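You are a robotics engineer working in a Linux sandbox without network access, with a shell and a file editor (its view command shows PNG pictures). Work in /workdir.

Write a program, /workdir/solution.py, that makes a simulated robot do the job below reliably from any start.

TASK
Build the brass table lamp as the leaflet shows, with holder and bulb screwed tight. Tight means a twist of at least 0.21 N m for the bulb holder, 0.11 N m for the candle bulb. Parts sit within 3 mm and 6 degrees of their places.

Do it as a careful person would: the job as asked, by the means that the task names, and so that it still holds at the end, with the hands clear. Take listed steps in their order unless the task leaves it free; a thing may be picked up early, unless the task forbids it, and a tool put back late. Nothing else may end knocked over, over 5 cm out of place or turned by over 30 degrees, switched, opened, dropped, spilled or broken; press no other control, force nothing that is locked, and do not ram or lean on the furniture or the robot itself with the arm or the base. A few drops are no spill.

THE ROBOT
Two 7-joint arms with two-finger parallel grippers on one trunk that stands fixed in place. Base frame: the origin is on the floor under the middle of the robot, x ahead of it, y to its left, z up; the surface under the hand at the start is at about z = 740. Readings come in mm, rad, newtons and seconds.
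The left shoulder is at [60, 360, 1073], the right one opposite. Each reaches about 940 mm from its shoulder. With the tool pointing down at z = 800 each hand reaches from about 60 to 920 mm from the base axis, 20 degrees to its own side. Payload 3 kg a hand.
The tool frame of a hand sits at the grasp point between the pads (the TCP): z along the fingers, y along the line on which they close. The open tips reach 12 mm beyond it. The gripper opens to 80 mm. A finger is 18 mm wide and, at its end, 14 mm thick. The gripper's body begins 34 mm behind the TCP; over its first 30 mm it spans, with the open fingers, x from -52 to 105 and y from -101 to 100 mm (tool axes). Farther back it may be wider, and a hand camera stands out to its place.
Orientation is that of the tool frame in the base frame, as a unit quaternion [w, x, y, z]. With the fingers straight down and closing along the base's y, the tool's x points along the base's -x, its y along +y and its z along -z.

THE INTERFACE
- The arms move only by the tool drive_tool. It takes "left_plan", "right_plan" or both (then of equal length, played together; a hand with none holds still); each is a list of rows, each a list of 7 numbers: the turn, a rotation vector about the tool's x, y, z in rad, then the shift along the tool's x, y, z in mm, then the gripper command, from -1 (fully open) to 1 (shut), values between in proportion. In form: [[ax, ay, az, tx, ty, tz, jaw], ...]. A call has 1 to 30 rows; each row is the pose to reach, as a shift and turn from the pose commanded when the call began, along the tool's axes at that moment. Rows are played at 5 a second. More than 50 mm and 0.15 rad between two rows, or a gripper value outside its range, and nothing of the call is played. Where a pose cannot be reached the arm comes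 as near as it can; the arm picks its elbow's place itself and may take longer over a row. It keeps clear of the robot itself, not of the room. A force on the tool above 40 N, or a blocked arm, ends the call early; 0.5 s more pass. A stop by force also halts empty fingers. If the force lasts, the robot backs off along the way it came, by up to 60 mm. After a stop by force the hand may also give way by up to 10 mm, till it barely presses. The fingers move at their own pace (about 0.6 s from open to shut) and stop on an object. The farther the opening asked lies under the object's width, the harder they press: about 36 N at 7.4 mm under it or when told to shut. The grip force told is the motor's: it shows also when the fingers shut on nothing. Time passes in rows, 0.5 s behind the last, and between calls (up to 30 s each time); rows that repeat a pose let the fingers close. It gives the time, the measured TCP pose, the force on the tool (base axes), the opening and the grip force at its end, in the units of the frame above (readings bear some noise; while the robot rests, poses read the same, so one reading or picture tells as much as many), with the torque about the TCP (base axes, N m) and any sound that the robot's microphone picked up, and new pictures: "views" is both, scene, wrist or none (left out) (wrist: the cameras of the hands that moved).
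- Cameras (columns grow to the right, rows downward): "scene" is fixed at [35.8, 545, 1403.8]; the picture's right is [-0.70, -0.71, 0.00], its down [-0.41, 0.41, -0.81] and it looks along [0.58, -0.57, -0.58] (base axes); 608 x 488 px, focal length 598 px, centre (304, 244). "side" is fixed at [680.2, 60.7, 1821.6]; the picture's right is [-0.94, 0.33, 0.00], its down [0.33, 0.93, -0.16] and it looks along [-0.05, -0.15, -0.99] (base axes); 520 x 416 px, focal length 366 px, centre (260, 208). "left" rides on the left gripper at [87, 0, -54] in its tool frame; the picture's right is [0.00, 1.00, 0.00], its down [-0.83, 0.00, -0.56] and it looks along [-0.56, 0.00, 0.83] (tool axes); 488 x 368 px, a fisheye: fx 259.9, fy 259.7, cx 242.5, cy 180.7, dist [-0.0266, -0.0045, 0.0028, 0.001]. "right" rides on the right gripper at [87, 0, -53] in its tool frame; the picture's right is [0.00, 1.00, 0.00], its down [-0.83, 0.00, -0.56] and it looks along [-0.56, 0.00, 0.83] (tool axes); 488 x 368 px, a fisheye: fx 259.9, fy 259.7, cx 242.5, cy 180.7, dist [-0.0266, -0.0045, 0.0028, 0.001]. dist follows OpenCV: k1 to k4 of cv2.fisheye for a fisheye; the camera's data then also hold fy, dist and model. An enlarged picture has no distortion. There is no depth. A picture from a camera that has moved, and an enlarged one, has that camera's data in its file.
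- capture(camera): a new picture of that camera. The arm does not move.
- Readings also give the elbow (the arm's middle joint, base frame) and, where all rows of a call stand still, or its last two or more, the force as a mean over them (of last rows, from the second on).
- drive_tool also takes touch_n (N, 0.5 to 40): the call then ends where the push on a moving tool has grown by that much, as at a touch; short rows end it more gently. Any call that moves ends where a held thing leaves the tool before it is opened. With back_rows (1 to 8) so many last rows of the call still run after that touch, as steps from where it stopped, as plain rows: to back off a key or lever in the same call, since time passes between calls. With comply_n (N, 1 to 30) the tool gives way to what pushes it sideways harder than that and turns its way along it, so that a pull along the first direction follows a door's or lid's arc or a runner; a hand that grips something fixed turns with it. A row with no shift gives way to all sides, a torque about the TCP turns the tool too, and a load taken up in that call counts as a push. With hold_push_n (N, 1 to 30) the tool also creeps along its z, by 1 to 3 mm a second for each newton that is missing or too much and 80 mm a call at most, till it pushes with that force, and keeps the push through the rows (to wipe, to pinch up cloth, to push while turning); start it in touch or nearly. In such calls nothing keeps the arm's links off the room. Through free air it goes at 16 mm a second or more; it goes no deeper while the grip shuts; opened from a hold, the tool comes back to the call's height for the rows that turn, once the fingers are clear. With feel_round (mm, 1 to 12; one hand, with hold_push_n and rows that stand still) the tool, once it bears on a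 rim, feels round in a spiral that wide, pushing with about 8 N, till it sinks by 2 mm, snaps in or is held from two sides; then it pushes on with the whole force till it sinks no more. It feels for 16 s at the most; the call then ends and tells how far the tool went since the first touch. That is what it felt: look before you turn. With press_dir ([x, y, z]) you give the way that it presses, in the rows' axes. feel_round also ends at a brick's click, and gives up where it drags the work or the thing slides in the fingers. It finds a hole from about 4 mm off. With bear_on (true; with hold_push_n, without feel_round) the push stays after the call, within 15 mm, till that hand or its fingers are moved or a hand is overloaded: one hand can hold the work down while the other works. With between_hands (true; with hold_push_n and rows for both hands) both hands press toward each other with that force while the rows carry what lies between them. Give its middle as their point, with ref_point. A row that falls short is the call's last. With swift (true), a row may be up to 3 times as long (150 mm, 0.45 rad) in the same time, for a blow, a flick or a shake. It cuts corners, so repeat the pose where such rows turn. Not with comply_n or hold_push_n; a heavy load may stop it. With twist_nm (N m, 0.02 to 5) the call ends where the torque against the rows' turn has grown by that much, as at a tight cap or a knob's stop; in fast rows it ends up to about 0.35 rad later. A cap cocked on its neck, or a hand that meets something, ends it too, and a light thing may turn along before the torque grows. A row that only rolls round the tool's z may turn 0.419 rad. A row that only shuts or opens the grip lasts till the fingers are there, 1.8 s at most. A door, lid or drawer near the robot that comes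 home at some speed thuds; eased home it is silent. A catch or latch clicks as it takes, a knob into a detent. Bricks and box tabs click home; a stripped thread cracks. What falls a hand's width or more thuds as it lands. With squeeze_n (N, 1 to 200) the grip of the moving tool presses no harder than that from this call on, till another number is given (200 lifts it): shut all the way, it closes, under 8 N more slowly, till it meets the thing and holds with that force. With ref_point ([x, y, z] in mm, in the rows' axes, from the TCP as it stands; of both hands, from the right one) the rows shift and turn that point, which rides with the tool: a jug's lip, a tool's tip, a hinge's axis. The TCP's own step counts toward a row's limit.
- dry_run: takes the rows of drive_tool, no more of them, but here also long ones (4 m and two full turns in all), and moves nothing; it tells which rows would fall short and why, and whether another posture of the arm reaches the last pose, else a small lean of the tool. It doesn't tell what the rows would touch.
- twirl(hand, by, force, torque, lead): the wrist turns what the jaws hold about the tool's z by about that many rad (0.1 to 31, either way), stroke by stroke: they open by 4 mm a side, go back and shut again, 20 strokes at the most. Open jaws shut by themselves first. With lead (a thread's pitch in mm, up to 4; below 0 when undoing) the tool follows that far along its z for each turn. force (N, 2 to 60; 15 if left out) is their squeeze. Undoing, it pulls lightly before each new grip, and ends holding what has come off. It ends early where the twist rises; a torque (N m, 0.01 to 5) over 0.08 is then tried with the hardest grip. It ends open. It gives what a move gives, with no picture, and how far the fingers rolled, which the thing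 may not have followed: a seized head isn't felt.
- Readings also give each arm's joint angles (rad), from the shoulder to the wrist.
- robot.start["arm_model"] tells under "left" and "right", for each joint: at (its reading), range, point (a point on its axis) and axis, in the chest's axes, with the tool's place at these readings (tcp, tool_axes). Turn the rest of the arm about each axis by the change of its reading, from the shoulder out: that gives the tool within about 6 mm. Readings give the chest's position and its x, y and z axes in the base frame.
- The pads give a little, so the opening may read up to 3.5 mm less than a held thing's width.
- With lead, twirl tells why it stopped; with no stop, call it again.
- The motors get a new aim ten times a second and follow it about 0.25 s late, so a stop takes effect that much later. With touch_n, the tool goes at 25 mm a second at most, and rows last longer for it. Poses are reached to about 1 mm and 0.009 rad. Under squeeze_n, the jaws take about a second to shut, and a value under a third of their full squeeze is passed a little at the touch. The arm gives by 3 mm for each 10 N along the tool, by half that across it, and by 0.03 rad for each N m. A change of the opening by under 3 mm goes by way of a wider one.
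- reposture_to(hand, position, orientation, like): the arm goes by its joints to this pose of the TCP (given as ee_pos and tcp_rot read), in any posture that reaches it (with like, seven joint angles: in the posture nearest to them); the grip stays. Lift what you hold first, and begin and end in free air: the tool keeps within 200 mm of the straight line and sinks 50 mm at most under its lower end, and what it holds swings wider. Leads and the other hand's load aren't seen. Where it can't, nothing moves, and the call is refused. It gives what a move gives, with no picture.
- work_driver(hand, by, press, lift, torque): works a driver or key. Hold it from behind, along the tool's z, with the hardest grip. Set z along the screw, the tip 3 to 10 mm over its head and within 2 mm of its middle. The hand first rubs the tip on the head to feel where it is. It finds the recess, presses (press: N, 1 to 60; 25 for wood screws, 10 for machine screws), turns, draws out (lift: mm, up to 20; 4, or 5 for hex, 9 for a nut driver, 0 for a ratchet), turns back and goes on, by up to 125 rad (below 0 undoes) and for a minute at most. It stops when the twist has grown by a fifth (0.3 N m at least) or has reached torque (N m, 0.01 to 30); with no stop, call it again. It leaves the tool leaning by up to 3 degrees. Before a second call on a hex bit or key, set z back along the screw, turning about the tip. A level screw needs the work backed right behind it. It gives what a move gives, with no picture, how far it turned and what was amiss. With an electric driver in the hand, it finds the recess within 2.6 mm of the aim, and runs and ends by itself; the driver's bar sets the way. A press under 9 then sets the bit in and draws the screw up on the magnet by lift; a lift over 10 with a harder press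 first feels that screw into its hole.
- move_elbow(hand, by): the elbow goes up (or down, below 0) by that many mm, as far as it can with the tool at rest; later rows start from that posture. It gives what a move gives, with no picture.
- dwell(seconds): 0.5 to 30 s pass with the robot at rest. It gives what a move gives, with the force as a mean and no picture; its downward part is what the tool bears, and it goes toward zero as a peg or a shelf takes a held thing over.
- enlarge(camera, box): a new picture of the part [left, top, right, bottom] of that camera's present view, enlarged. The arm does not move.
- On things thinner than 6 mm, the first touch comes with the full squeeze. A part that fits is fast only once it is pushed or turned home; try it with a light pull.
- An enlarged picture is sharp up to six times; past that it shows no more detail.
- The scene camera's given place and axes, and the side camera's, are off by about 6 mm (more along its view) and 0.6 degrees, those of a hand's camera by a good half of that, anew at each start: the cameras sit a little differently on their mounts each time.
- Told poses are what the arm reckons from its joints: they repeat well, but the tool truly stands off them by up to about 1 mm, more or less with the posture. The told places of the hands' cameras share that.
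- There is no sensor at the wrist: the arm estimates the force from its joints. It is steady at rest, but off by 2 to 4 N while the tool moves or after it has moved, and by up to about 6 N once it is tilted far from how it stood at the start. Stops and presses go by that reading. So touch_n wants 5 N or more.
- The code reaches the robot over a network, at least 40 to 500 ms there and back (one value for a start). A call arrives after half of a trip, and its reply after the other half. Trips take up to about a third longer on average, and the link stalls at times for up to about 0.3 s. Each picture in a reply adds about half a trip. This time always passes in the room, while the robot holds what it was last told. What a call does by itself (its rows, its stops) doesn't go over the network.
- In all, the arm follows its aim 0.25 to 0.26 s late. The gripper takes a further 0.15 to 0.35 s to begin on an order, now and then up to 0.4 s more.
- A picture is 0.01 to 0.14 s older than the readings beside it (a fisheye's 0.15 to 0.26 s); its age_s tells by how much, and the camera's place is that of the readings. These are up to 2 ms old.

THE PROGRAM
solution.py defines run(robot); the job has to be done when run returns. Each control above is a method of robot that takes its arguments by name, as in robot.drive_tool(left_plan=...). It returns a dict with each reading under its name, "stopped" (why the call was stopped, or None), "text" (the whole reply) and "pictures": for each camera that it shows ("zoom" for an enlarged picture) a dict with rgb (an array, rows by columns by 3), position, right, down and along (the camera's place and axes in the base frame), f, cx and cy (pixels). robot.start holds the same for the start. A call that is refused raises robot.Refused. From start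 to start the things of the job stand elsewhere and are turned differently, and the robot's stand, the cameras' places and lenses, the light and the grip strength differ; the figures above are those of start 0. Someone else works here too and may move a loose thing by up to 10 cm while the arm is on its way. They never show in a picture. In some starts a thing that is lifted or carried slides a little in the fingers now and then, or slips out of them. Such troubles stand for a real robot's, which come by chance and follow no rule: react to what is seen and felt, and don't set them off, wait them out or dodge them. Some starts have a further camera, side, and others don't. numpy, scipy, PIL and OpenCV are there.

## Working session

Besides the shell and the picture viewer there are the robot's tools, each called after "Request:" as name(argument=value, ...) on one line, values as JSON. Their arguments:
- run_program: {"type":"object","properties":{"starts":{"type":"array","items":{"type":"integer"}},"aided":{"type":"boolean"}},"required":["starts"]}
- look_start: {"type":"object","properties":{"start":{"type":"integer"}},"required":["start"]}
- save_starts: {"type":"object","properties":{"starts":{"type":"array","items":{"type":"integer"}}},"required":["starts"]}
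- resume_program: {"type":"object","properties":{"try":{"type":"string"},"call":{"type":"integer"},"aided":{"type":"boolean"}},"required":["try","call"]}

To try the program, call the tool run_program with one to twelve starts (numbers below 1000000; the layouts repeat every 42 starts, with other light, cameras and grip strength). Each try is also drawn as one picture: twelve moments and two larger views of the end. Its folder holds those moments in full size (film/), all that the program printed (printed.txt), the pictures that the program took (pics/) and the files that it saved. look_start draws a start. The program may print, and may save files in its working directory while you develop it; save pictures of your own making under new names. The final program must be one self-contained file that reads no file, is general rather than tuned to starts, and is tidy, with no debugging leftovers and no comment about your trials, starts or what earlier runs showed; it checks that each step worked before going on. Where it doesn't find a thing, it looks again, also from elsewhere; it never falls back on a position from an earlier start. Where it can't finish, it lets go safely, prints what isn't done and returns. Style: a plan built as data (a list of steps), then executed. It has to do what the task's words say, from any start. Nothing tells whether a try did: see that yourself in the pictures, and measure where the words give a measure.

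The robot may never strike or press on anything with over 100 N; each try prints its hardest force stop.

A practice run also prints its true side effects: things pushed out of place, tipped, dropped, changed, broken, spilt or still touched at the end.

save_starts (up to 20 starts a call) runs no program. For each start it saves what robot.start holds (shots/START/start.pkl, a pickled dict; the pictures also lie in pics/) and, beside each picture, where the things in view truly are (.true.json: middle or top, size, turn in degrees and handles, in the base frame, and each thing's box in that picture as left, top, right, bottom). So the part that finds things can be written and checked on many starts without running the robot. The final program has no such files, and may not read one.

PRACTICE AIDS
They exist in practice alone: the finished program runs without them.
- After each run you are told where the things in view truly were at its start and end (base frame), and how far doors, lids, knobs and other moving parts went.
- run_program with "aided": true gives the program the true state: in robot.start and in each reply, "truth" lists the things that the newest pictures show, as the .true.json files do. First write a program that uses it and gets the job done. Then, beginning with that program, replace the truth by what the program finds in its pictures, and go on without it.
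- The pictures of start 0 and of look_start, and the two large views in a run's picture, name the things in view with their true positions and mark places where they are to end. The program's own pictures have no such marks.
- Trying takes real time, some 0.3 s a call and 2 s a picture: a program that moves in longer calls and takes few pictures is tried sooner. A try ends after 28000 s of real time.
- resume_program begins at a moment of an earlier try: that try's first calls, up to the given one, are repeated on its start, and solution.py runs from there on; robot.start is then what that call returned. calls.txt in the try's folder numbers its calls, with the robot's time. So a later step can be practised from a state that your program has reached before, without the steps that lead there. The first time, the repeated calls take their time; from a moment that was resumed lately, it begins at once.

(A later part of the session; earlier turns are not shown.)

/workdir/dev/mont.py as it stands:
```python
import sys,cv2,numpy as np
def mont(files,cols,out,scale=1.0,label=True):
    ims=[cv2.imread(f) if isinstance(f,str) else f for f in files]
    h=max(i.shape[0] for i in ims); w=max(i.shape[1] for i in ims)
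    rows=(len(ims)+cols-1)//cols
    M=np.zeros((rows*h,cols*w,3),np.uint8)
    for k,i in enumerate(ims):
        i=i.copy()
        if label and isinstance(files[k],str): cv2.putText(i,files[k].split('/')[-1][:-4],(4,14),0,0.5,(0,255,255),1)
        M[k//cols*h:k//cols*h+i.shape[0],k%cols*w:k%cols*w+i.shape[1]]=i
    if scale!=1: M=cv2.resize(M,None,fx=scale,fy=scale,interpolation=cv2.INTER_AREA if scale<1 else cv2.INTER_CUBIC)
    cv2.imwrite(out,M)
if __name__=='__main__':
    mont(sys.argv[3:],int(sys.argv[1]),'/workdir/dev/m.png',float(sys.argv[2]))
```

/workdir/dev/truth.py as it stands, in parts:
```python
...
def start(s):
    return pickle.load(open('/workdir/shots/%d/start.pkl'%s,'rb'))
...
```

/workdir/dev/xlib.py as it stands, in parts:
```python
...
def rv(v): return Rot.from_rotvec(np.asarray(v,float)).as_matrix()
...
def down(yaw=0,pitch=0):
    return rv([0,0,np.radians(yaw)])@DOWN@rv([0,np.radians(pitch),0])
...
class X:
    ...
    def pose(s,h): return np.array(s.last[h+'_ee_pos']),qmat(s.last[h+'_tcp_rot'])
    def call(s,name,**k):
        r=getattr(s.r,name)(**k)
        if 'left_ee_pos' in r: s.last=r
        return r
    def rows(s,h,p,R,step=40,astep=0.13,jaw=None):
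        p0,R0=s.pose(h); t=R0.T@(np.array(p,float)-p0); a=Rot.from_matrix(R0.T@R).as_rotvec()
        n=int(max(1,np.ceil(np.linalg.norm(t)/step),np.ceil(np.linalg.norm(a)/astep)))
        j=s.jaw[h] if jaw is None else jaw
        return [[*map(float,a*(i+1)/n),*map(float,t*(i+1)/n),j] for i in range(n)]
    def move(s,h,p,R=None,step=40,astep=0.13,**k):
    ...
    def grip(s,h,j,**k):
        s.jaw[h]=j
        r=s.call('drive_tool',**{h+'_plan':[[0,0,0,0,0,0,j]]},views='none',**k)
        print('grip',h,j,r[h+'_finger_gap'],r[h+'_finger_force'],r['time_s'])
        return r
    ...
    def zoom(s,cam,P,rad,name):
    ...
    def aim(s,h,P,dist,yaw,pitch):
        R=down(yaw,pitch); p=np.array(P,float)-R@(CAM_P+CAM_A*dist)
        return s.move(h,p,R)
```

View /workdir/dev/m.png

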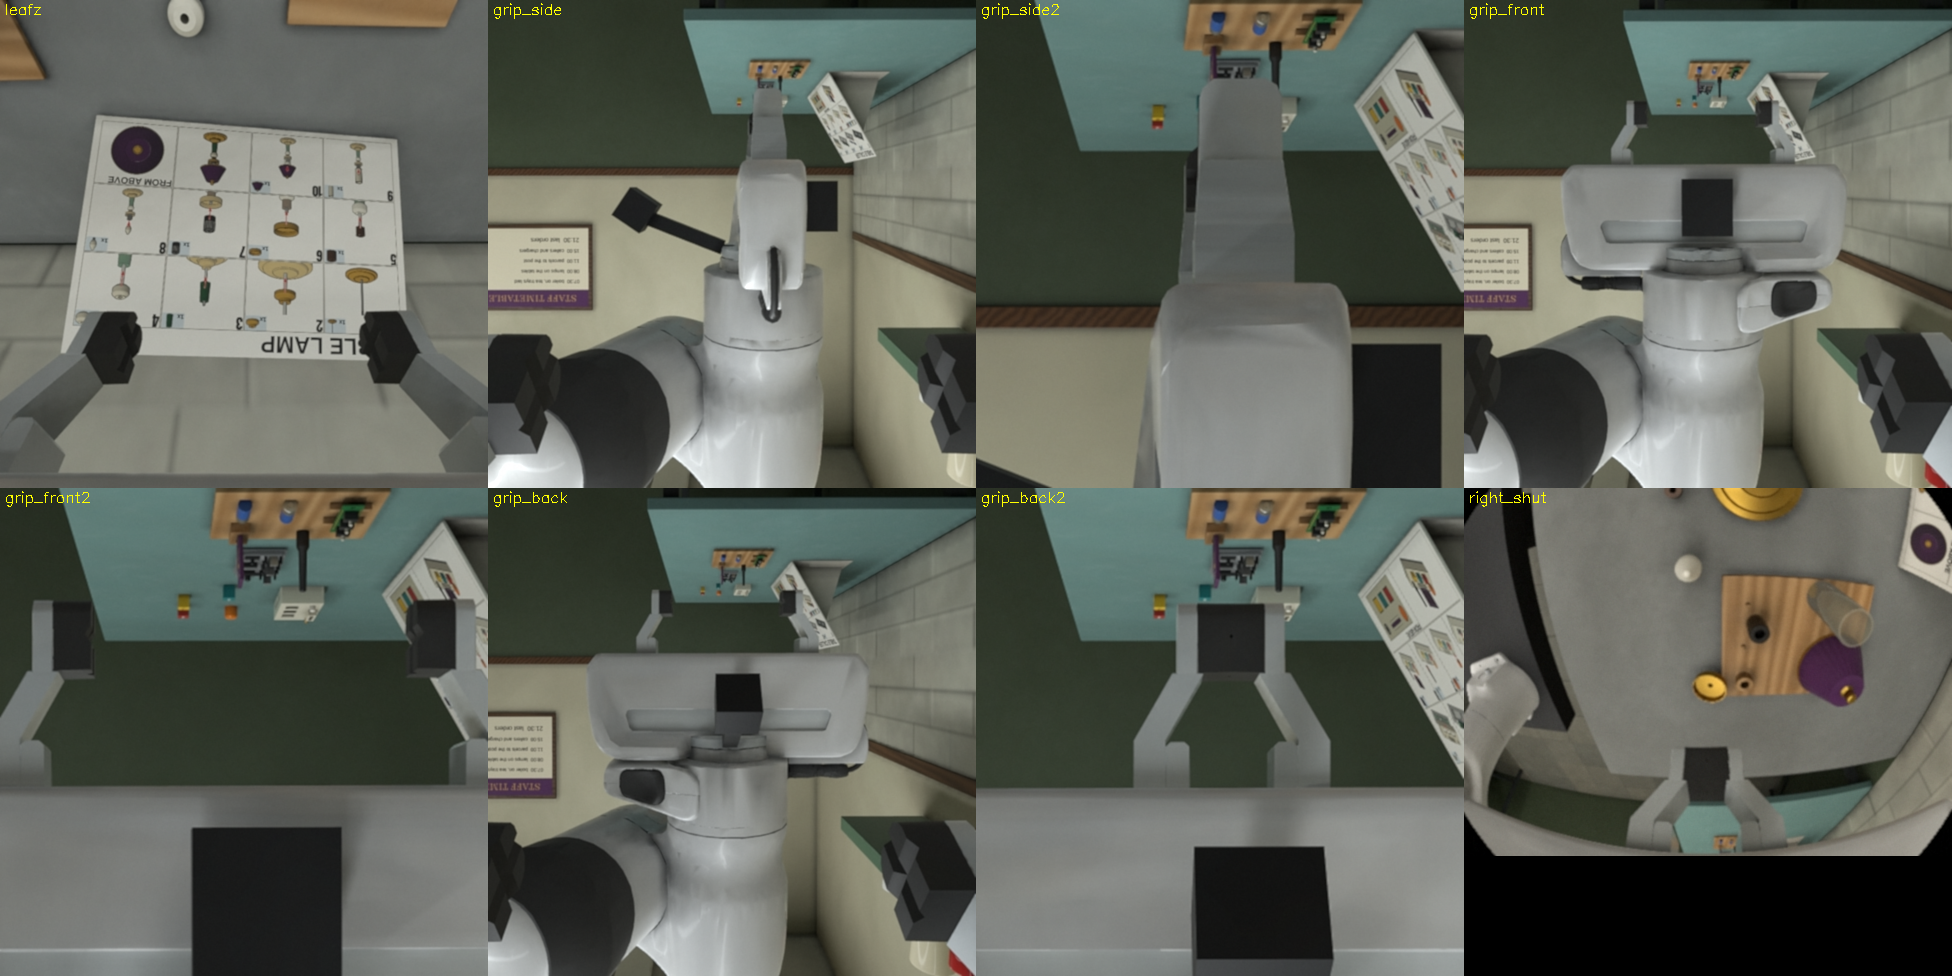

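```bash
cd /workdir
cat > dev/x2.py <<'E'
BOXES=np.array([[-32,32,-102,102,-105,-34],[-52,-28,-20,20,-80,-44],[68,106,-15,15,-88,-46],[25,75,-8,8,-100,-65],[-12,12,-67,67,-34,12]],float)
def clear(p,R,pts):
    q=(pts-p)@R; lo=BOXES[:,0::2].copy(); hi=BOXES[:,1::2]; lo[:,2]=-400
    d=np.maximum(np.maximum(lo[None]-q[:,None],q[:,None]-hi[None]),0)
    return np.linalg.norm(d,axis=2).min()
def cloud(t):
    c=np.array(t['centre']); r=t['size'][0]/2; z0,z1=t['foot_top_z']; a=np.linspace(0,2*np.pi,40)
    if t['name']=='leaflet':
        y,z=np.meshgrid(np.linspace(-210,210,40),np.linspace(0,265,40)); return np.c_[(c[0]-97+z*.728).ravel(),c[1]+y.ravel(),740+z.ravel()]
    out=[]
    for z in np.linspace(z0,z1,20):
        rr=r
        if t['name']=='lamp foot' and z>765: rr=5
        if t['name']=='pleated shade': rr=np.interp(z-z0,[0,72,73,94],[66,32,12,10])
        out.append(np.c_[c[0]+rr*np.cos(a),c[1]+rr*np.sin(a),z+0*a])
    return np.vstack(out)
def run(robot):
    x=X(robot); T={t['name']:t for t in robot.start['truth']}
    x.zoom('left',x.pose('left')[0]+[0,40,0],16,'pad')
    for name,dz in [('lamp collar',4),('fluted column',6),('china bead',6),('wooden sleeve',4),('brass cup',1),('bulb holder',6),('candle bulb',28),('glass chimney',8),('pleated shade',6)]:
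        t=T[name]; c=np.array(t['centre']); h='left' if c[1]>0 else 'right'; o='right' if h=='left' else 'left'; sg=1 if h=='left' else -1
        pts=np.vstack([cloud(u) for n,u in T.items() if n!=name and 'board' not in n])
        p=np.array([c[0],c[1],t['foot_top_z'][1]-dz]); H=t['size'][2]
        yaw=max(range(-100,101,10),key=lambda y:min(clear(p,down(y),pts),25)-abs(y)*.01)
        print('==',name,yaw,clear(p,down(yaw),pts))
        x.move(o,[450,-sg*350,1100],down(0))
        x.move(h,[p[0],p[1],1000],down(yaw)); x.move(h,p+[0,0,30],down(yaw)); x.move(h,p,down(yaw),step=8)
        x.grip(h,1,squeeze_n=15); x.move(h,[p[0],p[1],1000],down(yaw))
        n=name.split()[1]
        q=np.array([520,sg*80,1120.]); x.move(h,q,down(-sg*90))
        m=q+[0,0,dz-H/2]; rad=max(H,t['size'][0])*.65
        x.zoom(h,m,rad,n+'_own')
        x.aim(o,m,260,sg*90,-56)
        x.zoom(o,m,rad,n+'_side')
        x.move(o,x.pose(o)[0]+[0,-sg*80,0])
        R=down(-sg*90,-75); x.move(h,q,R); m=q+R[:,2]*(H-dz)
        x.zoom(o,m,t['size'][0]*.65,n+'_under')
        x.move(h,q,down(-sg*90))
        x.move(o,[450,-sg*350,1100],down(0))
        x.move(h,[p[0],p[1],1000],down(yaw)); x.move(h,p+[0,0,15],down(yaw)); x.move(h,p+[0,0,.5],down(yaw),step=4)
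        x.grip(h,-1); x.move(h,[p[0],p[1],1000],down(yaw))
E
cat dev/xlib.py dev/x2.py > solution.py
```

```text
(no output)
```

Request:
run_program(starts=[1], aided=true)

```text
start 1: the program ran to its end; ended at 425 s after 181 calls; force stops 0; side effects: none; picture: runs/007_start1/film.png
truly, at the start (base frame, mm): lamp foot middle [506.0, 3.0, 821.0], turned 32.0 degrees; lamp collar middle [707.0, 240.0, 751.0], turned 49.0 degrees; fluted column middle [686.0, 162.0, 768.0], turned 37.0 degrees; china bead middle [564.0, 393.0, 753.0], turned -43.0 degrees; wooden sleeve middle [592.0, 318.0, 750.0], turned 64.0 degrees; brass cup middle [396.0, -183.0, 747.0], turned -102.0 degrees; glass chimney middle [681.0, -50.0, 796.0], turned 7.0 degrees; pleated shade middle [607.0, -282.0, 797.0], turned -9.0 degrees; bulb holder middle [619.0, -165.0, 770.0], turned -148.0 degrees; candle bulb middle [475.0, -363.0, 775.0], turned -3.0 degrees; peg board middle [550.0, 200.0, 751.0], turned -90.0 degrees; parts board middle [590.0, -215.0, 754.0], turned -90.0 degrees; leaflet middle [861.0, 38.0, 873.0], turned -90.0 degrees
truly, at the end (base frame, mm): lamp foot middle [506.0, 3.0, 821.0], turned 32.0 degrees; lamp collar middle [706.0, 240.0, 751.0], turned 53.0 degrees; fluted column middle [686.0, 163.0, 768.0], turned 39.0 degrees; china bead middle [565.0, 394.0, 753.0], turned -43.0 degrees; wooden sleeve middle [590.0, 320.0, 750.0], turned 64.0 degrees; brass cup middle [397.0, -183.0, 747.0], turned -103.0 degrees; glass chimney middle [680.0, -49.0, 796.0], turned 7.0 degrees; pleated shade middle [607.0, -282.0, 797.0], turned -9.0 degrees; bulb holder middle [619.0, -165.0, 770.0], turned -148.0 degrees; candle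 bulb middle [475.0, -363.0, 775.0], turned -4.0 degrees; parts board middle [590.0, -215.0, 754.0], turned -90.0 degrees; peg board middle [560.0, 218.0, 751.0], turned -91.0 degrees; leaflet middle [861.0, 38.0, 873.0], turned -90.0 degrees
eft [ 520.    86.6 1112.8] err [-0.5 -0.3 -0.7] [ 0.37 -0.05 -0.43] F [0.0, 0.3, -0.4] t 352.5 
move left [ 519.5  166.3 1112.1] err [-0.7  0.  -0.1] [-0.18 -0.03  0.29] F [0.2, -1.4, 0.0] t 354.6 
move right [ 520.  -80. 1120.] err [-0.6  1.1 -1. ] [-0.17  0.34 -0.04] F [-1.4, -1.8, 2.4] t 358.6 
move right [ 520.  -80. 1120.] err [ 0.1 -0.2  0.7] [ 0.16 -0.32  0.16] F [1.3, 0.7, 0.5] t 362.4 
move left [ 450  350 1100] err [ 0.1 -0.3 -0.4] [-0.23  0.11  0.23] F [-0.2, -0.1, -1.7] t 366.1 
move right [ 681.  -50. 1000.] err [-1.1  0.6 -0.6] [0.   0.46 0.34] F [1.6, 0.4, -0.5] t 369.7 
move right [681. -50. 859.] err [0.6 0.  1. ] [-0.11 -0.34 -0.23] F [-1.0, 0.6, -0.4] t 372.1 
move right [681.  -50.  844.5] err [ 0.9 -0.2  0.3] [ 0.46 -0.11 -0.23] F [-1.5, 0.9, -1.1] t 373.9 
grip right -1 79.6 0.1 375.6
move right [ 681.  -50. 1000.] err [-0.4  0.2 -1.3] [-0.23 -0.23  0.11] F [-1.2, 0.8, 1.0] t 378.0 
== pleated shade 0 50.21804157778102
move left [ 450  350 1100] err [ 0.  -0.2 -0.1] [0.   0.11 0.  ] F [-0.2, -0.4, -0.7] t 379.2 
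move right [ 607. -282. 1000.] err [-0.9  0.1 -0.5] [ 0.34  0.11 -0.34] F [-0.7, 0.3, 0.5] t 381.5 
move right [ 607. -282.  868.] err [-0.3 -1.3  0.8] [-0.23  0.    0.23] F [-0.6, 0.5, -0.9] t 383.9 
move right [ 607. -282.  838.] err [-0.1 -0.2 -0.7] [-0.23  0.11  0.11] F [-1.3, -0.1, 1.2] t 385.7 
grip right 1 16.2 11.8 391.4
move right [ 607. -282. 1000.] err [-0.8 -0.3 -1.4] [ 0.    0.   -0.23] F [0.2, 1.3, 0.4] t 393.3 
move right [ 520.  -80. 1120.] err [-0.6 -0.9  0.2] [0.   0.   0.16] F [-0.1, 0.4, 0.7] t 397.6 
move left [ 520.    86.6 1119.8] err [ 0.  -0.7  0.7] [-0.1  -0.37 -0.17] F [-0.6, -1.1, 0.5] t 401.9 
move left [ 520.   165.9 1120.5] err [-0.5  0.4 -0.2] [-0.18  0.11  0.21] F [-1.8, -1.7, 1.4] t 403.7 
move right [ 520.  -80. 1120.] err [-0.1  0.3  0. ] [0.   0.06 0.05] F [-1.9, 0.0, 1.8] t 407.5 
move right [ 520.  -80. 1120.] err [ 0.4 -0.8  0.3] [ 0.32 -0.    0.  ] F [-3.2, 0.2, 0.4] t 411.1 
move left [ 450  350 1100] err [0.3 0.4 0.6] [0.23 0.11 0.34] F [-0.2, -1.3, -1.8] t 414.8 
move right [ 607. -282. 1000.] err [ 0.1 -0.4  1.2] [-0.34 -0.34  0.23] F [-0.6, -0.1, -0.2] t 418.3 
move right [ 607. -282.  853.] err [-1.   1.  -0.3] [ 0.    0.46 -0.34] F [0.8, -0.7, 1.0] t 420.0 
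move right [ 607.  -282.   838.5] err [ 0.6 -0.6  1.3] [0.23 0.   0.23] F [0.6, -1.5, 3.9] t 421.7 
grip right -1 79.8 0.0 423.4
move right [ 607. -282. 1000.] err [-0.7 -0.3  0.1] [0.23 0.   0.11] F [0.5, 1.0, -0.4] t 425.3
```

```bash
cd /workdir/runs/007_start1; grep -E "^==|grip" printed.txt | tr '\n' ';'; python3 ../../dev/mont.py 5 0.8 pad.png collar_side.png column_side.png bead_side.png sleeve_side.png cup_side.png holder_side.png bulb_side.png chimney_side.png shade_side.png pad.png collar_under.png column_under.png bead_under.png sleeve_under.png cup_under.png holder_under.png bulb_under.png chimney_under.png shade_under.png
```

```text
== lamp collar 30 10.198698506899696;grip left 1 44.1 12.2 11.7;grip left -1 80.0 0.0 44.7;== fluted column 30 26.56490788541455;grip left 1 26.5 12.6 58.3;grip left -1 79.8 0.1 92.8;== china bead -20 28.978762055225026;grip left 1 33.0 12.3 107.0;grip left -1 79.6 0.0 138.4;== wooden sleeve -30 26.72780287644475;grip left 1 21.6 12.7 152.8;grip left -1 79.6 0.1 183.9;== brass cup 0 61.34304339387232;grip right 1 56.7 12.6 197.1;grip right -1 79.6 0.0 228.8;== bulb holder -70 29.915708541297356;grip right 1 29.2 11.9 243.8;grip right -1 80.0 0.1 280.1;== candle bulb 0 58.43510948193394;grip right 1 31.7 11.5 294.4;grip right -1 80.0 0.0 326.8;== glass chimney 0 68.66863873385365;grip right 1 49.6 12.5 342.1;grip right -1 79.6 0.1 375.6;== pleated shade 0 50.21804157778102;grip right 1 16.2 11.8 391.4;grip right -1 79.8 0.0 423.4;
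```

View /workdir/dev/m.png

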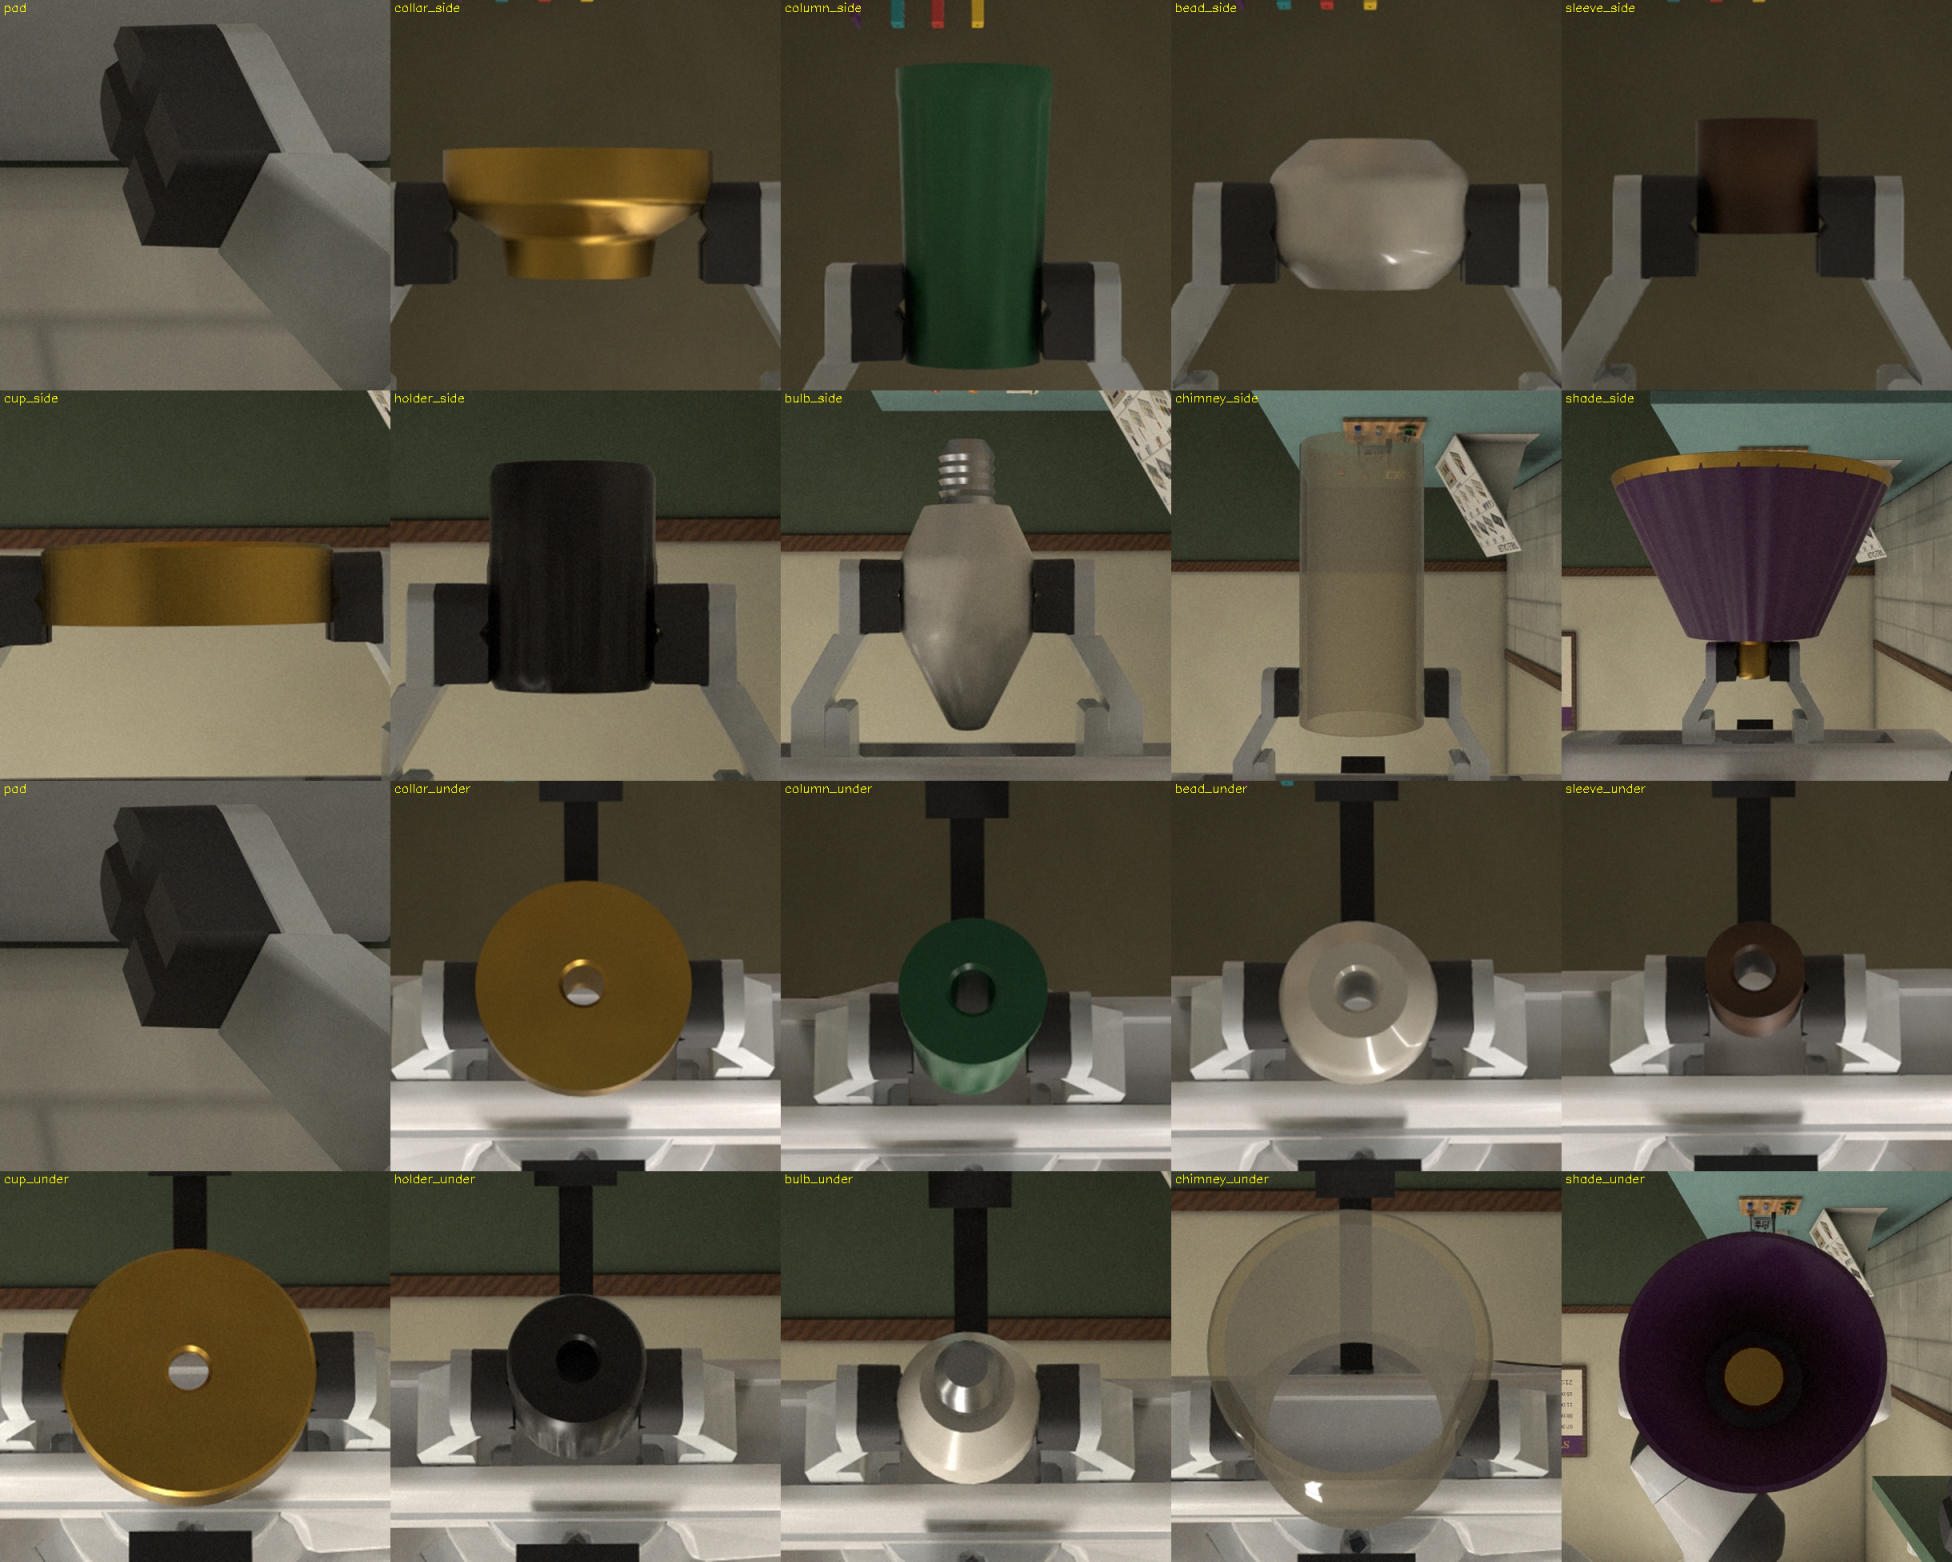

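```bash
cd /workdir/runs/007_start1; ls film; sed -n '/== wooden/,/== brass/p' printed.txt | cut -c1-120; python3 ../../dev/mont.py 5 0.7 collar_own.png column_own.png bead_own.png sleeve_own.png cup_own.png holder_own.png bulb_own.png chimney_own.png shade_own.png film/04*.png
```

```text
00_0s.png
01_24s.png
02_45s.png
03_72s.png
04_93s.png
05_125s.png
06_153s.png
07_192s.png
08_229s.png
09_290s.png
10_342s.png
11_425s.png
== wooden sleeve -30 26.72780287644475
move right [ 450 -350 1100] err [-0.4  0.  -0.3] [0.   0.23 0.11] F [0.3, -0.1, 1.1] t 141.6 
move left [ 592.  318. 1000.] err [-0.5 -0.7  0. ] [ 0.09  0.33 -0.38] F [1.3, -0.1, -2.1] t 142.9 
move left [592. 318. 786.] err [-0.1 -0.1 -0.6] [-0.25 -0.05 -0.16] F [0.6, -1.1, -0.3] t 145.0 
move left [592. 318. 756.] err [ 0.6 -0.4  5.7] [-0.63  0.29 -0.02] F [-4.0, 3.2, 11.7] t 146.7 
grip left 1 21.6 12.7 152.8
move left [ 592.  318. 1000.] err [-1.   1.  -6.4] [ 0.47 -0.01  0.45] F [0.4, -0.5, -2.7] t 154.9 
move left [ 520.   80. 1120.] err [-0.4 -0.1  1.1] [ 0.08 -0.08 -0.16] F [-0.3, -0.2, -0.5] t 157.7 
move right [ 520.   -86.6 1154.8] err [ 0.1  0.5 -0.4] [-0.08 -0.33  0.1 ] F [0.3, 1.1, 4.6] t 161.9 
move right [ 520.1 -166.1 1154.4] err [-0.7 -0.9 -0.4] [ 0.07 -0.14 -0.26] F [0.1, 1.1, 3.3] t 163.7 
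move left [ 520.   80. 1120.] err [-0.5 -0.1  0. ] [ 0.29 -0.26  0.2 ] F [0.6, -3.3, 0.7] t 167.6 
move left [ 520.   80. 1120.] err [0.5 0.1 0. ] [ 0.08  0.24 -0.  ] F [0.1, -1.3, -2.5] t 171.3 
move right [ 450 -350 1100] err [ 0.  -0.3  1.2] [ 0.23  0.23 -0.23] F [-0.7, 1.3, 0.7] t 175.0 
move left [ 592.  318. 1000.] err [ 0.8 -0.2 -0.6] [-0.17 -0.19 -0.49] F [0.2, -1.2, 0.1] t 177.7 
move left [592. 318. 771.] err [-0.3  0.4  0.1] [-0.08  0.14  0.2 ] F [0.1, -1.2, 0.6] t 179.7 
move left [592.  318.  756.5] err [-0.6  0.6  5.8] [-0.19  0.17  0.09] F [-5.6, 0.5, 13.7] t 181.4 
grip left -1 79.6 0.1 183.9
move left [ 592.  318. 1000.] err [ 0.3 -3.3 -5.9] [ 0.66 -0.18 -0.02] F [-1.2, -0.6, -1.4] t 185.9 
== brass cup 0 61.34304339387232
```

View /workdir/dev/m.png

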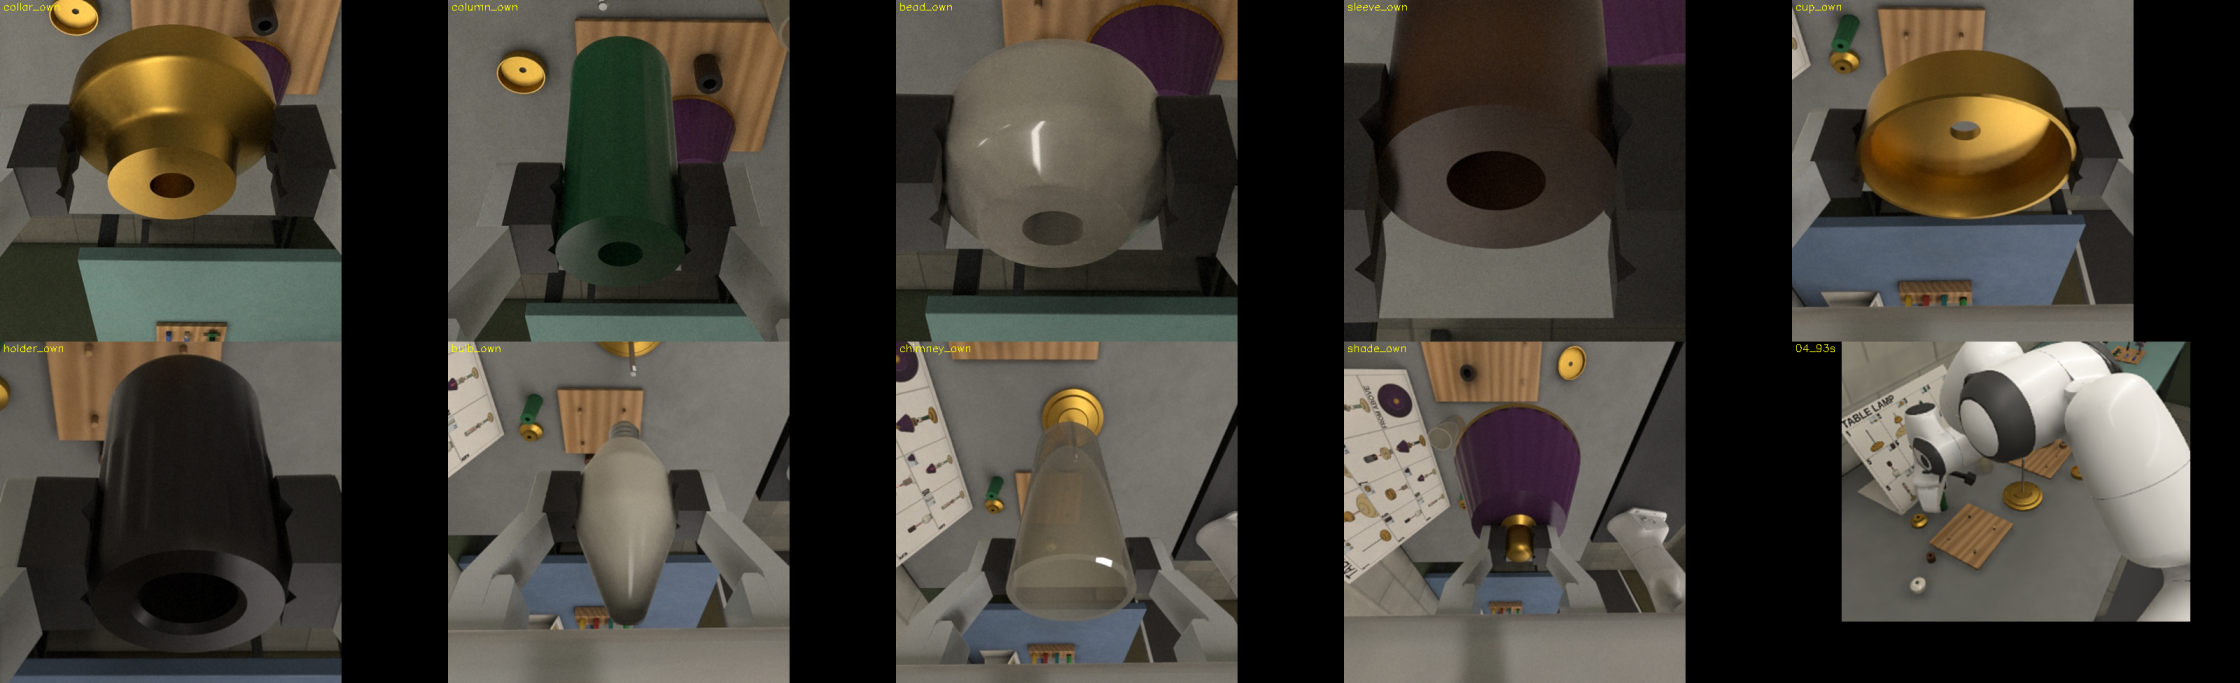

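```bash
cd /workdir
cat >> dev/xlib.py <<'E'
    def fine(s,h,p,R=None,n=4,tol=.3):
        if R is None: R=s.pose(h)[1]
        es=[]
        for i in range(n):
            e=np.array(p)-s.pose(h)[0]; es.append(np.round(e,1).tolist())
            if np.abs(e).max()<tol: break
            s.call('drive_tool',**{h+'_plan':s.rows(h,p,R)},views='none')
        print('fine',es,np.round(np.array(p)-s.pose(h)[0],1))
    def extra(s,r):
        return ' | '.join(l for l in r['text'].split('\n') if not l.startswith(('left_','right_','chest','time_s','left joints','right joints')))
    def show(s,h,r,tag=''):
        print(tag,'t',r['time_s'],r[h+'_ee_pos'],'F',r[h+'_ft_force'],'T',r[h+'_torque'],'gap',r[h+'_finger_gap'],r[h+'_finger_force'],'j7',r[h+'_joint angles'][6],'stopped:',r['stopped'],s.extra(r))
BOXES=np.array([[-32,32,-102,102,-105,-34],[-52,-28,-20,20,-80,-44],[68,106,-15,15,-88,-46],[25,75,-8,8,-100,-65],[-12,12,-55,55,-34,12]],float)
def clear(p,R,pts):
    q=(pts-p)@R; lo=BOXES[:,0::2].copy(); hi=BOXES[:,1::2]; lo[:,2]=-400
    d=np.maximum(np.maximum(lo[None]-q[:,None],q[:,None]-hi[None]),0)
    return np.linalg.norm(d,axis=2).min()
def cloud(t):
    c=np.array(t['centre']); r=t['size'][0]/2; z0,z1=t['foot_top_z']; a=np.linspace(0,2*np.pi,40)
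    if t['name']=='leaflet':
        y,z=np.meshgrid(np.linspace(-210,210,40),np.linspace(0,265,40)); return np.c_[(c[0]-97+z*.728).ravel(),c[1]+y.ravel(),740+z.ravel()]
    if 'board' in t['name']:
        u,v=np.meshgrid(np.linspace(-.5,.5,40)*t['size'][0],np.linspace(-.5,.5,40)*t['size'][1]); return np.c_[u.ravel(),v.ravel(),0*u.ravel()]@rv([0,0,np.radians(t['yaw'])]).T+[c[0],c[1],750]
    out=[]
    for z in np.linspace(z0,z1,20):
        rr=r
        if t['name']=='lamp foot' and z>765: rr=5
        if t['name']=='pleated shade': rr=np.interp(z-z0,[0,72,73,94],[66,32,12,10])
        out.append(np.c_[c[0]+rr*np.cos(a),c[1]+rr*np.sin(a),z+0*a])
    return np.vstack(out)
def jawof(g): return float(np.clip(1-g/40,-1,1))
E
cat > dev/x3.py <<'E'
def run(robot):
    x=X(robot); T={t['name']:t for t in robot.start['truth']}
    F=np.array(T['lamp foot']['centre']); tip=901
    x.move('right',[450,-350,1100],down(0))
    x.aim('left',[F[0],F[1],800],260,-90,-45); x.zoom('left',[F[0],F[1],760],80,'foot_a'); x.zoom('left',[F[0],F[1],890],25,'foot_b')
    x.move('left',[450,350,1100],down(0))
    for name,dz,low in [('lamp collar',-2,870),('fluted column',4,870),('china bead',9,0),('wooden sleeve',4,0),('brass cup',1,0),('bulb holder',6,0)]:
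        t=T.pop(name); c=np.array(t['centre']); h='left' if c[1]>0 else 'right'; sg=1 if h=='left' else -1
        pts=np.vstack([cloud(u) for n,u in T.items()])
        p=np.array([c[0],c[1],t['foot_top_z'][1]-dz]); H=t['size'][2]
        yaw=max(range(-100,101,10),key=lambda y:min(clear(p,down(y),pts),25)-abs(y)*.01)
        print('==',name,yaw,clear(p,down(yaw),pts))
        x.jaw[h]=jawof(t['size'][0]+14)
        x.move(h,[p[0],p[1],1000],down(yaw)); x.move(h,p+[0,0,30],down(yaw)); x.move(h,p,down(yaw),step=8); x.fine(h,p,down(yaw))
        x.grip(h,1,squeeze_n=200); x.move(h,[p[0],p[1],1000],down(yaw))
        n=name.split()[1]; b=H-dz; R=down(0)
        x.move(h,[F[0],F[1],1010],R); q=np.array([F[0],F[1],tip+b+4]); x.move(h,q+[0,0,35],R); x.zoom(h,q+[0,0,10],50,n+'_over')
        x.move(h,q,R,step=10); x.fine(h,q,R)
        r=x.move(h,[F[0],F[1],max(low,840)],R,step=4,touch_n=6); x.show(h,r,'down')
        if n=='holder': break
        if r['stopped'] and x.pose(h)[0][2]>tip+b-3:
            r=x.call('drive_tool',**{h+'_plan':[[0,0,0,0,0,0,1]]*3},hold_push_n=8,feel_round=4,views='none'); x.show(h,r,'feel')
            r=x.move(h,[*x.pose(h)[0][:2],max(low,840)],R,step=4,touch_n=6); x.show(h,r,'down')
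        r=x.grip(h,jawof(t['size'][0]+14)); x.show(h,r,'open')
        r=x.move(h,[F[0],F[1],1000],R); print(x.extra(r))
        r=x.zoom(h,[F[0],F[1],830],100,n+'_on')
        for u in r['truth']:
            if u['name'] in(name,'lamp foot'): print(u)
        x.move(h,[450,sg*350,1100],down(0))
    r=x.call('twirl',hand=h,by=12,force=15,lead=1.25); x.show(h,r,'twirl')
    r=x.zoom(h,[F[0],F[1],900],60,n+'_on')
    for u in r['truth']:
        if u['name'] in(name,'lamp foot'): print(u)
E
cat dev/xlib.py dev/x3.py > solution.py
```

```text
(no output)
```

Request:
run_program(starts=[1], aided=true)

```text
start 1: the program ran to its end; ended at 268 s after 125 calls; force stops 0; side effects: none; picture: runs/008_start1/film.png
truly, at the start (base frame, mm): lamp foot middle [506.0, 3.0, 821.0], turned 32.0 degrees; lamp collar middle [707.0, 240.0, 751.0], turned 49.0 degrees; fluted column middle [686.0, 162.0, 768.0], turned 37.0 degrees; china bead middle [564.0, 393.0, 753.0], turned -43.0 degrees; wooden sleeve middle [592.0, 318.0, 750.0], turned 64.0 degrees; brass cup middle [396.0, -183.0, 747.0], turned -102.0 degrees; glass chimney middle [681.0, -50.0, 796.0], turned 7.0 degrees; pleated shade middle [607.0, -282.0, 797.0], turned -9.0 degrees; bulb holder middle [619.0, -165.0, 770.0], turned -148.0 degrees; candle bulb middle [475.0, -363.0, 775.0], turned -3.0 degrees; peg board middle [550.0, 200.0, 751.0], turned -90.0 degrees; parts board middle [590.0, -215.0, 754.0], turned -90.0 degrees; leaflet middle [861.0, 38.0, 873.0], turned -90.0 degrees
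truly, at the end (base frame, mm): lamp foot middle [506.0, 3.0, 821.0], turned 32.0 degrees; lamp collar middle [506.0, 3.0, 775.0], turned 23.0 degrees; fluted column middle [507.0, 3.0, 814.0], turned 37.0 degrees; china bead middle [506.0, 4.0, 855.0], turned -24.0 degrees; wooden sleeve middle [506.0, 3.0, 878.0], turned -24.0 degrees; brass cup middle [507.0, 3.0, 895.0], turned -103.0 degrees; glass chimney middle [681.0, -50.0, 796.0], turned 7.0 degrees; pleated shade middle [607.0, -282.0, 797.0], turned -9.0 degrees; bulb holder middle [506.0, 3.0, 914.0], turned -45.0 degrees; candle bulb middle [475.0, -363.0, 775.0], turned -3.0 degrees; peg board middle [550.0, 200.0, 751.0], turned -90.0 degrees; parts board middle [590.0, -215.0, 754.0], turned -90.0 degrees; leaflet middle [861.0, 38.0, 873.0], turned -90.0 degrees
.] err [ 0.  -0.1 -0.5] [0.   0.11 0.11] F [-0.1, -1.2, 0.7] t 182.5 

{'name': 'lamp foot', 'centre': [506.0, 3.0, 821.0], 'size': [124.0, 124.0, 161.0], 'yaw': 32.0, 'tilt': 0, 'foot_top_z': [740.0, 901.0]}
{'name': 'brass cup', 'centre': [507.0, 3.0, 895.0], 'size': [58.0, 57.0, 15.0], 'yaw': -103.0, 'tilt': 0, 'foot_top_z': [888.0, 903.0]}
move right [ 450 -350 1100] err [-1.   0.2  1. ] [0.23 0.   0.11] F [-1.7, -1.6, 0.5] t 186.0 
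== bulb holder -70 21.999999999999993
move right [ 619. -165. 1000.] err [ 1.2 -0.1 -1.1] [-0.25  0.04 -0.21] F [-1.0, -1.6, 1.9] t 189.1 
move right [ 619. -165.  814.] err [ 0.5 -0.7  0.4] [-0.07 -0.09  0.36] F [1.1, -0.1, -0.3] t 191.1 
move right [ 619. -165.  784.] err [-0.7  0.2  0.4] [-0.07 -0.09 -0.21] F [0.0, 0.6, 0.9] t 192.8 
fine [[0.7, -0.2, -0.4], [-0.6, 0.3, 0.8], [-0.1, -0.3, -0.4], [0.5, 0.0, -0.2]] [-0.4 -0.3  0.3]
grip right 1 29.0 40.1 198.7
move right [ 619. -165. 1000.] err [-0.8 -1.3 -0.2] [0.07 0.09 0.2 ] F [0.9, -0.1, -0.2] t 200.8 
move right [ 506.    3. 1010.] err [1.  0.6 0. ] [ 0.11 -0.11 -0.57] F [1.9, -1.7, -0.6] t 203.6 
move right [506.   3. 974.] err [-0.5  0.4  0.5] [ 0.   -0.11  0.34] F [-1.9, 0.3, 0.4] t 204.7 
move right [506.   3. 939.] err [-0.1 -0.3 -0.4] [0.   0.11 0.34] F [0.0, 1.4, 1.0] t 206.9 
fine [[0.1, 0.3, 0.4], [-0.6, 0.2, 0.2], [-0.6, 0.3, 0.2], [0.7, -0.1, -0.6]] [ 0.  -0.7  0.2]
move right [506.   3. 840.] err [ 0.3  0.2 90.7] [ 0.23 -0.34 -0.23] F [0.4, 1.2, 0.2] t 213.0 stopped in row 4 (right hand): the force on the tool changed by as much as was asked; the commanded pose now lies on the row's line, as far along as the tool got
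down t 213.0 [506.3, 3.2, 930.7] F [0.4, 1.2, 0.2] T [-0.19, -0.07, -0.01] gap 29.0 40.2 j7 0.838 stopped: stopped in row 4 (right hand): the force on the tool changed by as much as was asked; the commanded pose now lies on the row's line, as far along as the tool got stopped in row 4 (right hand): the force on the tool changed by as much as was asked; the commanded pose now lies on the row's line, as far along as the tool got
twirl t 267.7 [506.8, 3.3, 929.1] F [-1.0, 1.2, 1.2] T [-0.26, -0.2, -0.09] gap 44.9 0.1 j7 0.241 stopped: None fingers rolled: 12.008 | strokes: 5
{'name': 'lamp foot', 'centre': [506.0, 3.0, 821.0], 'size': [124.0, 124.0, 161.0], 'yaw': 32.0, 'tilt': 0, 'foot_top_z': [740.0, 901.0]}
{'name': 'bulb holder', 'centre': [506.0, 3.0, 914.0], 'size': [30.0, 30.0, 40.0], 'yaw': -45.0, 'tilt': 0, 'foot_top_z': [894.0, 934.0]}
```

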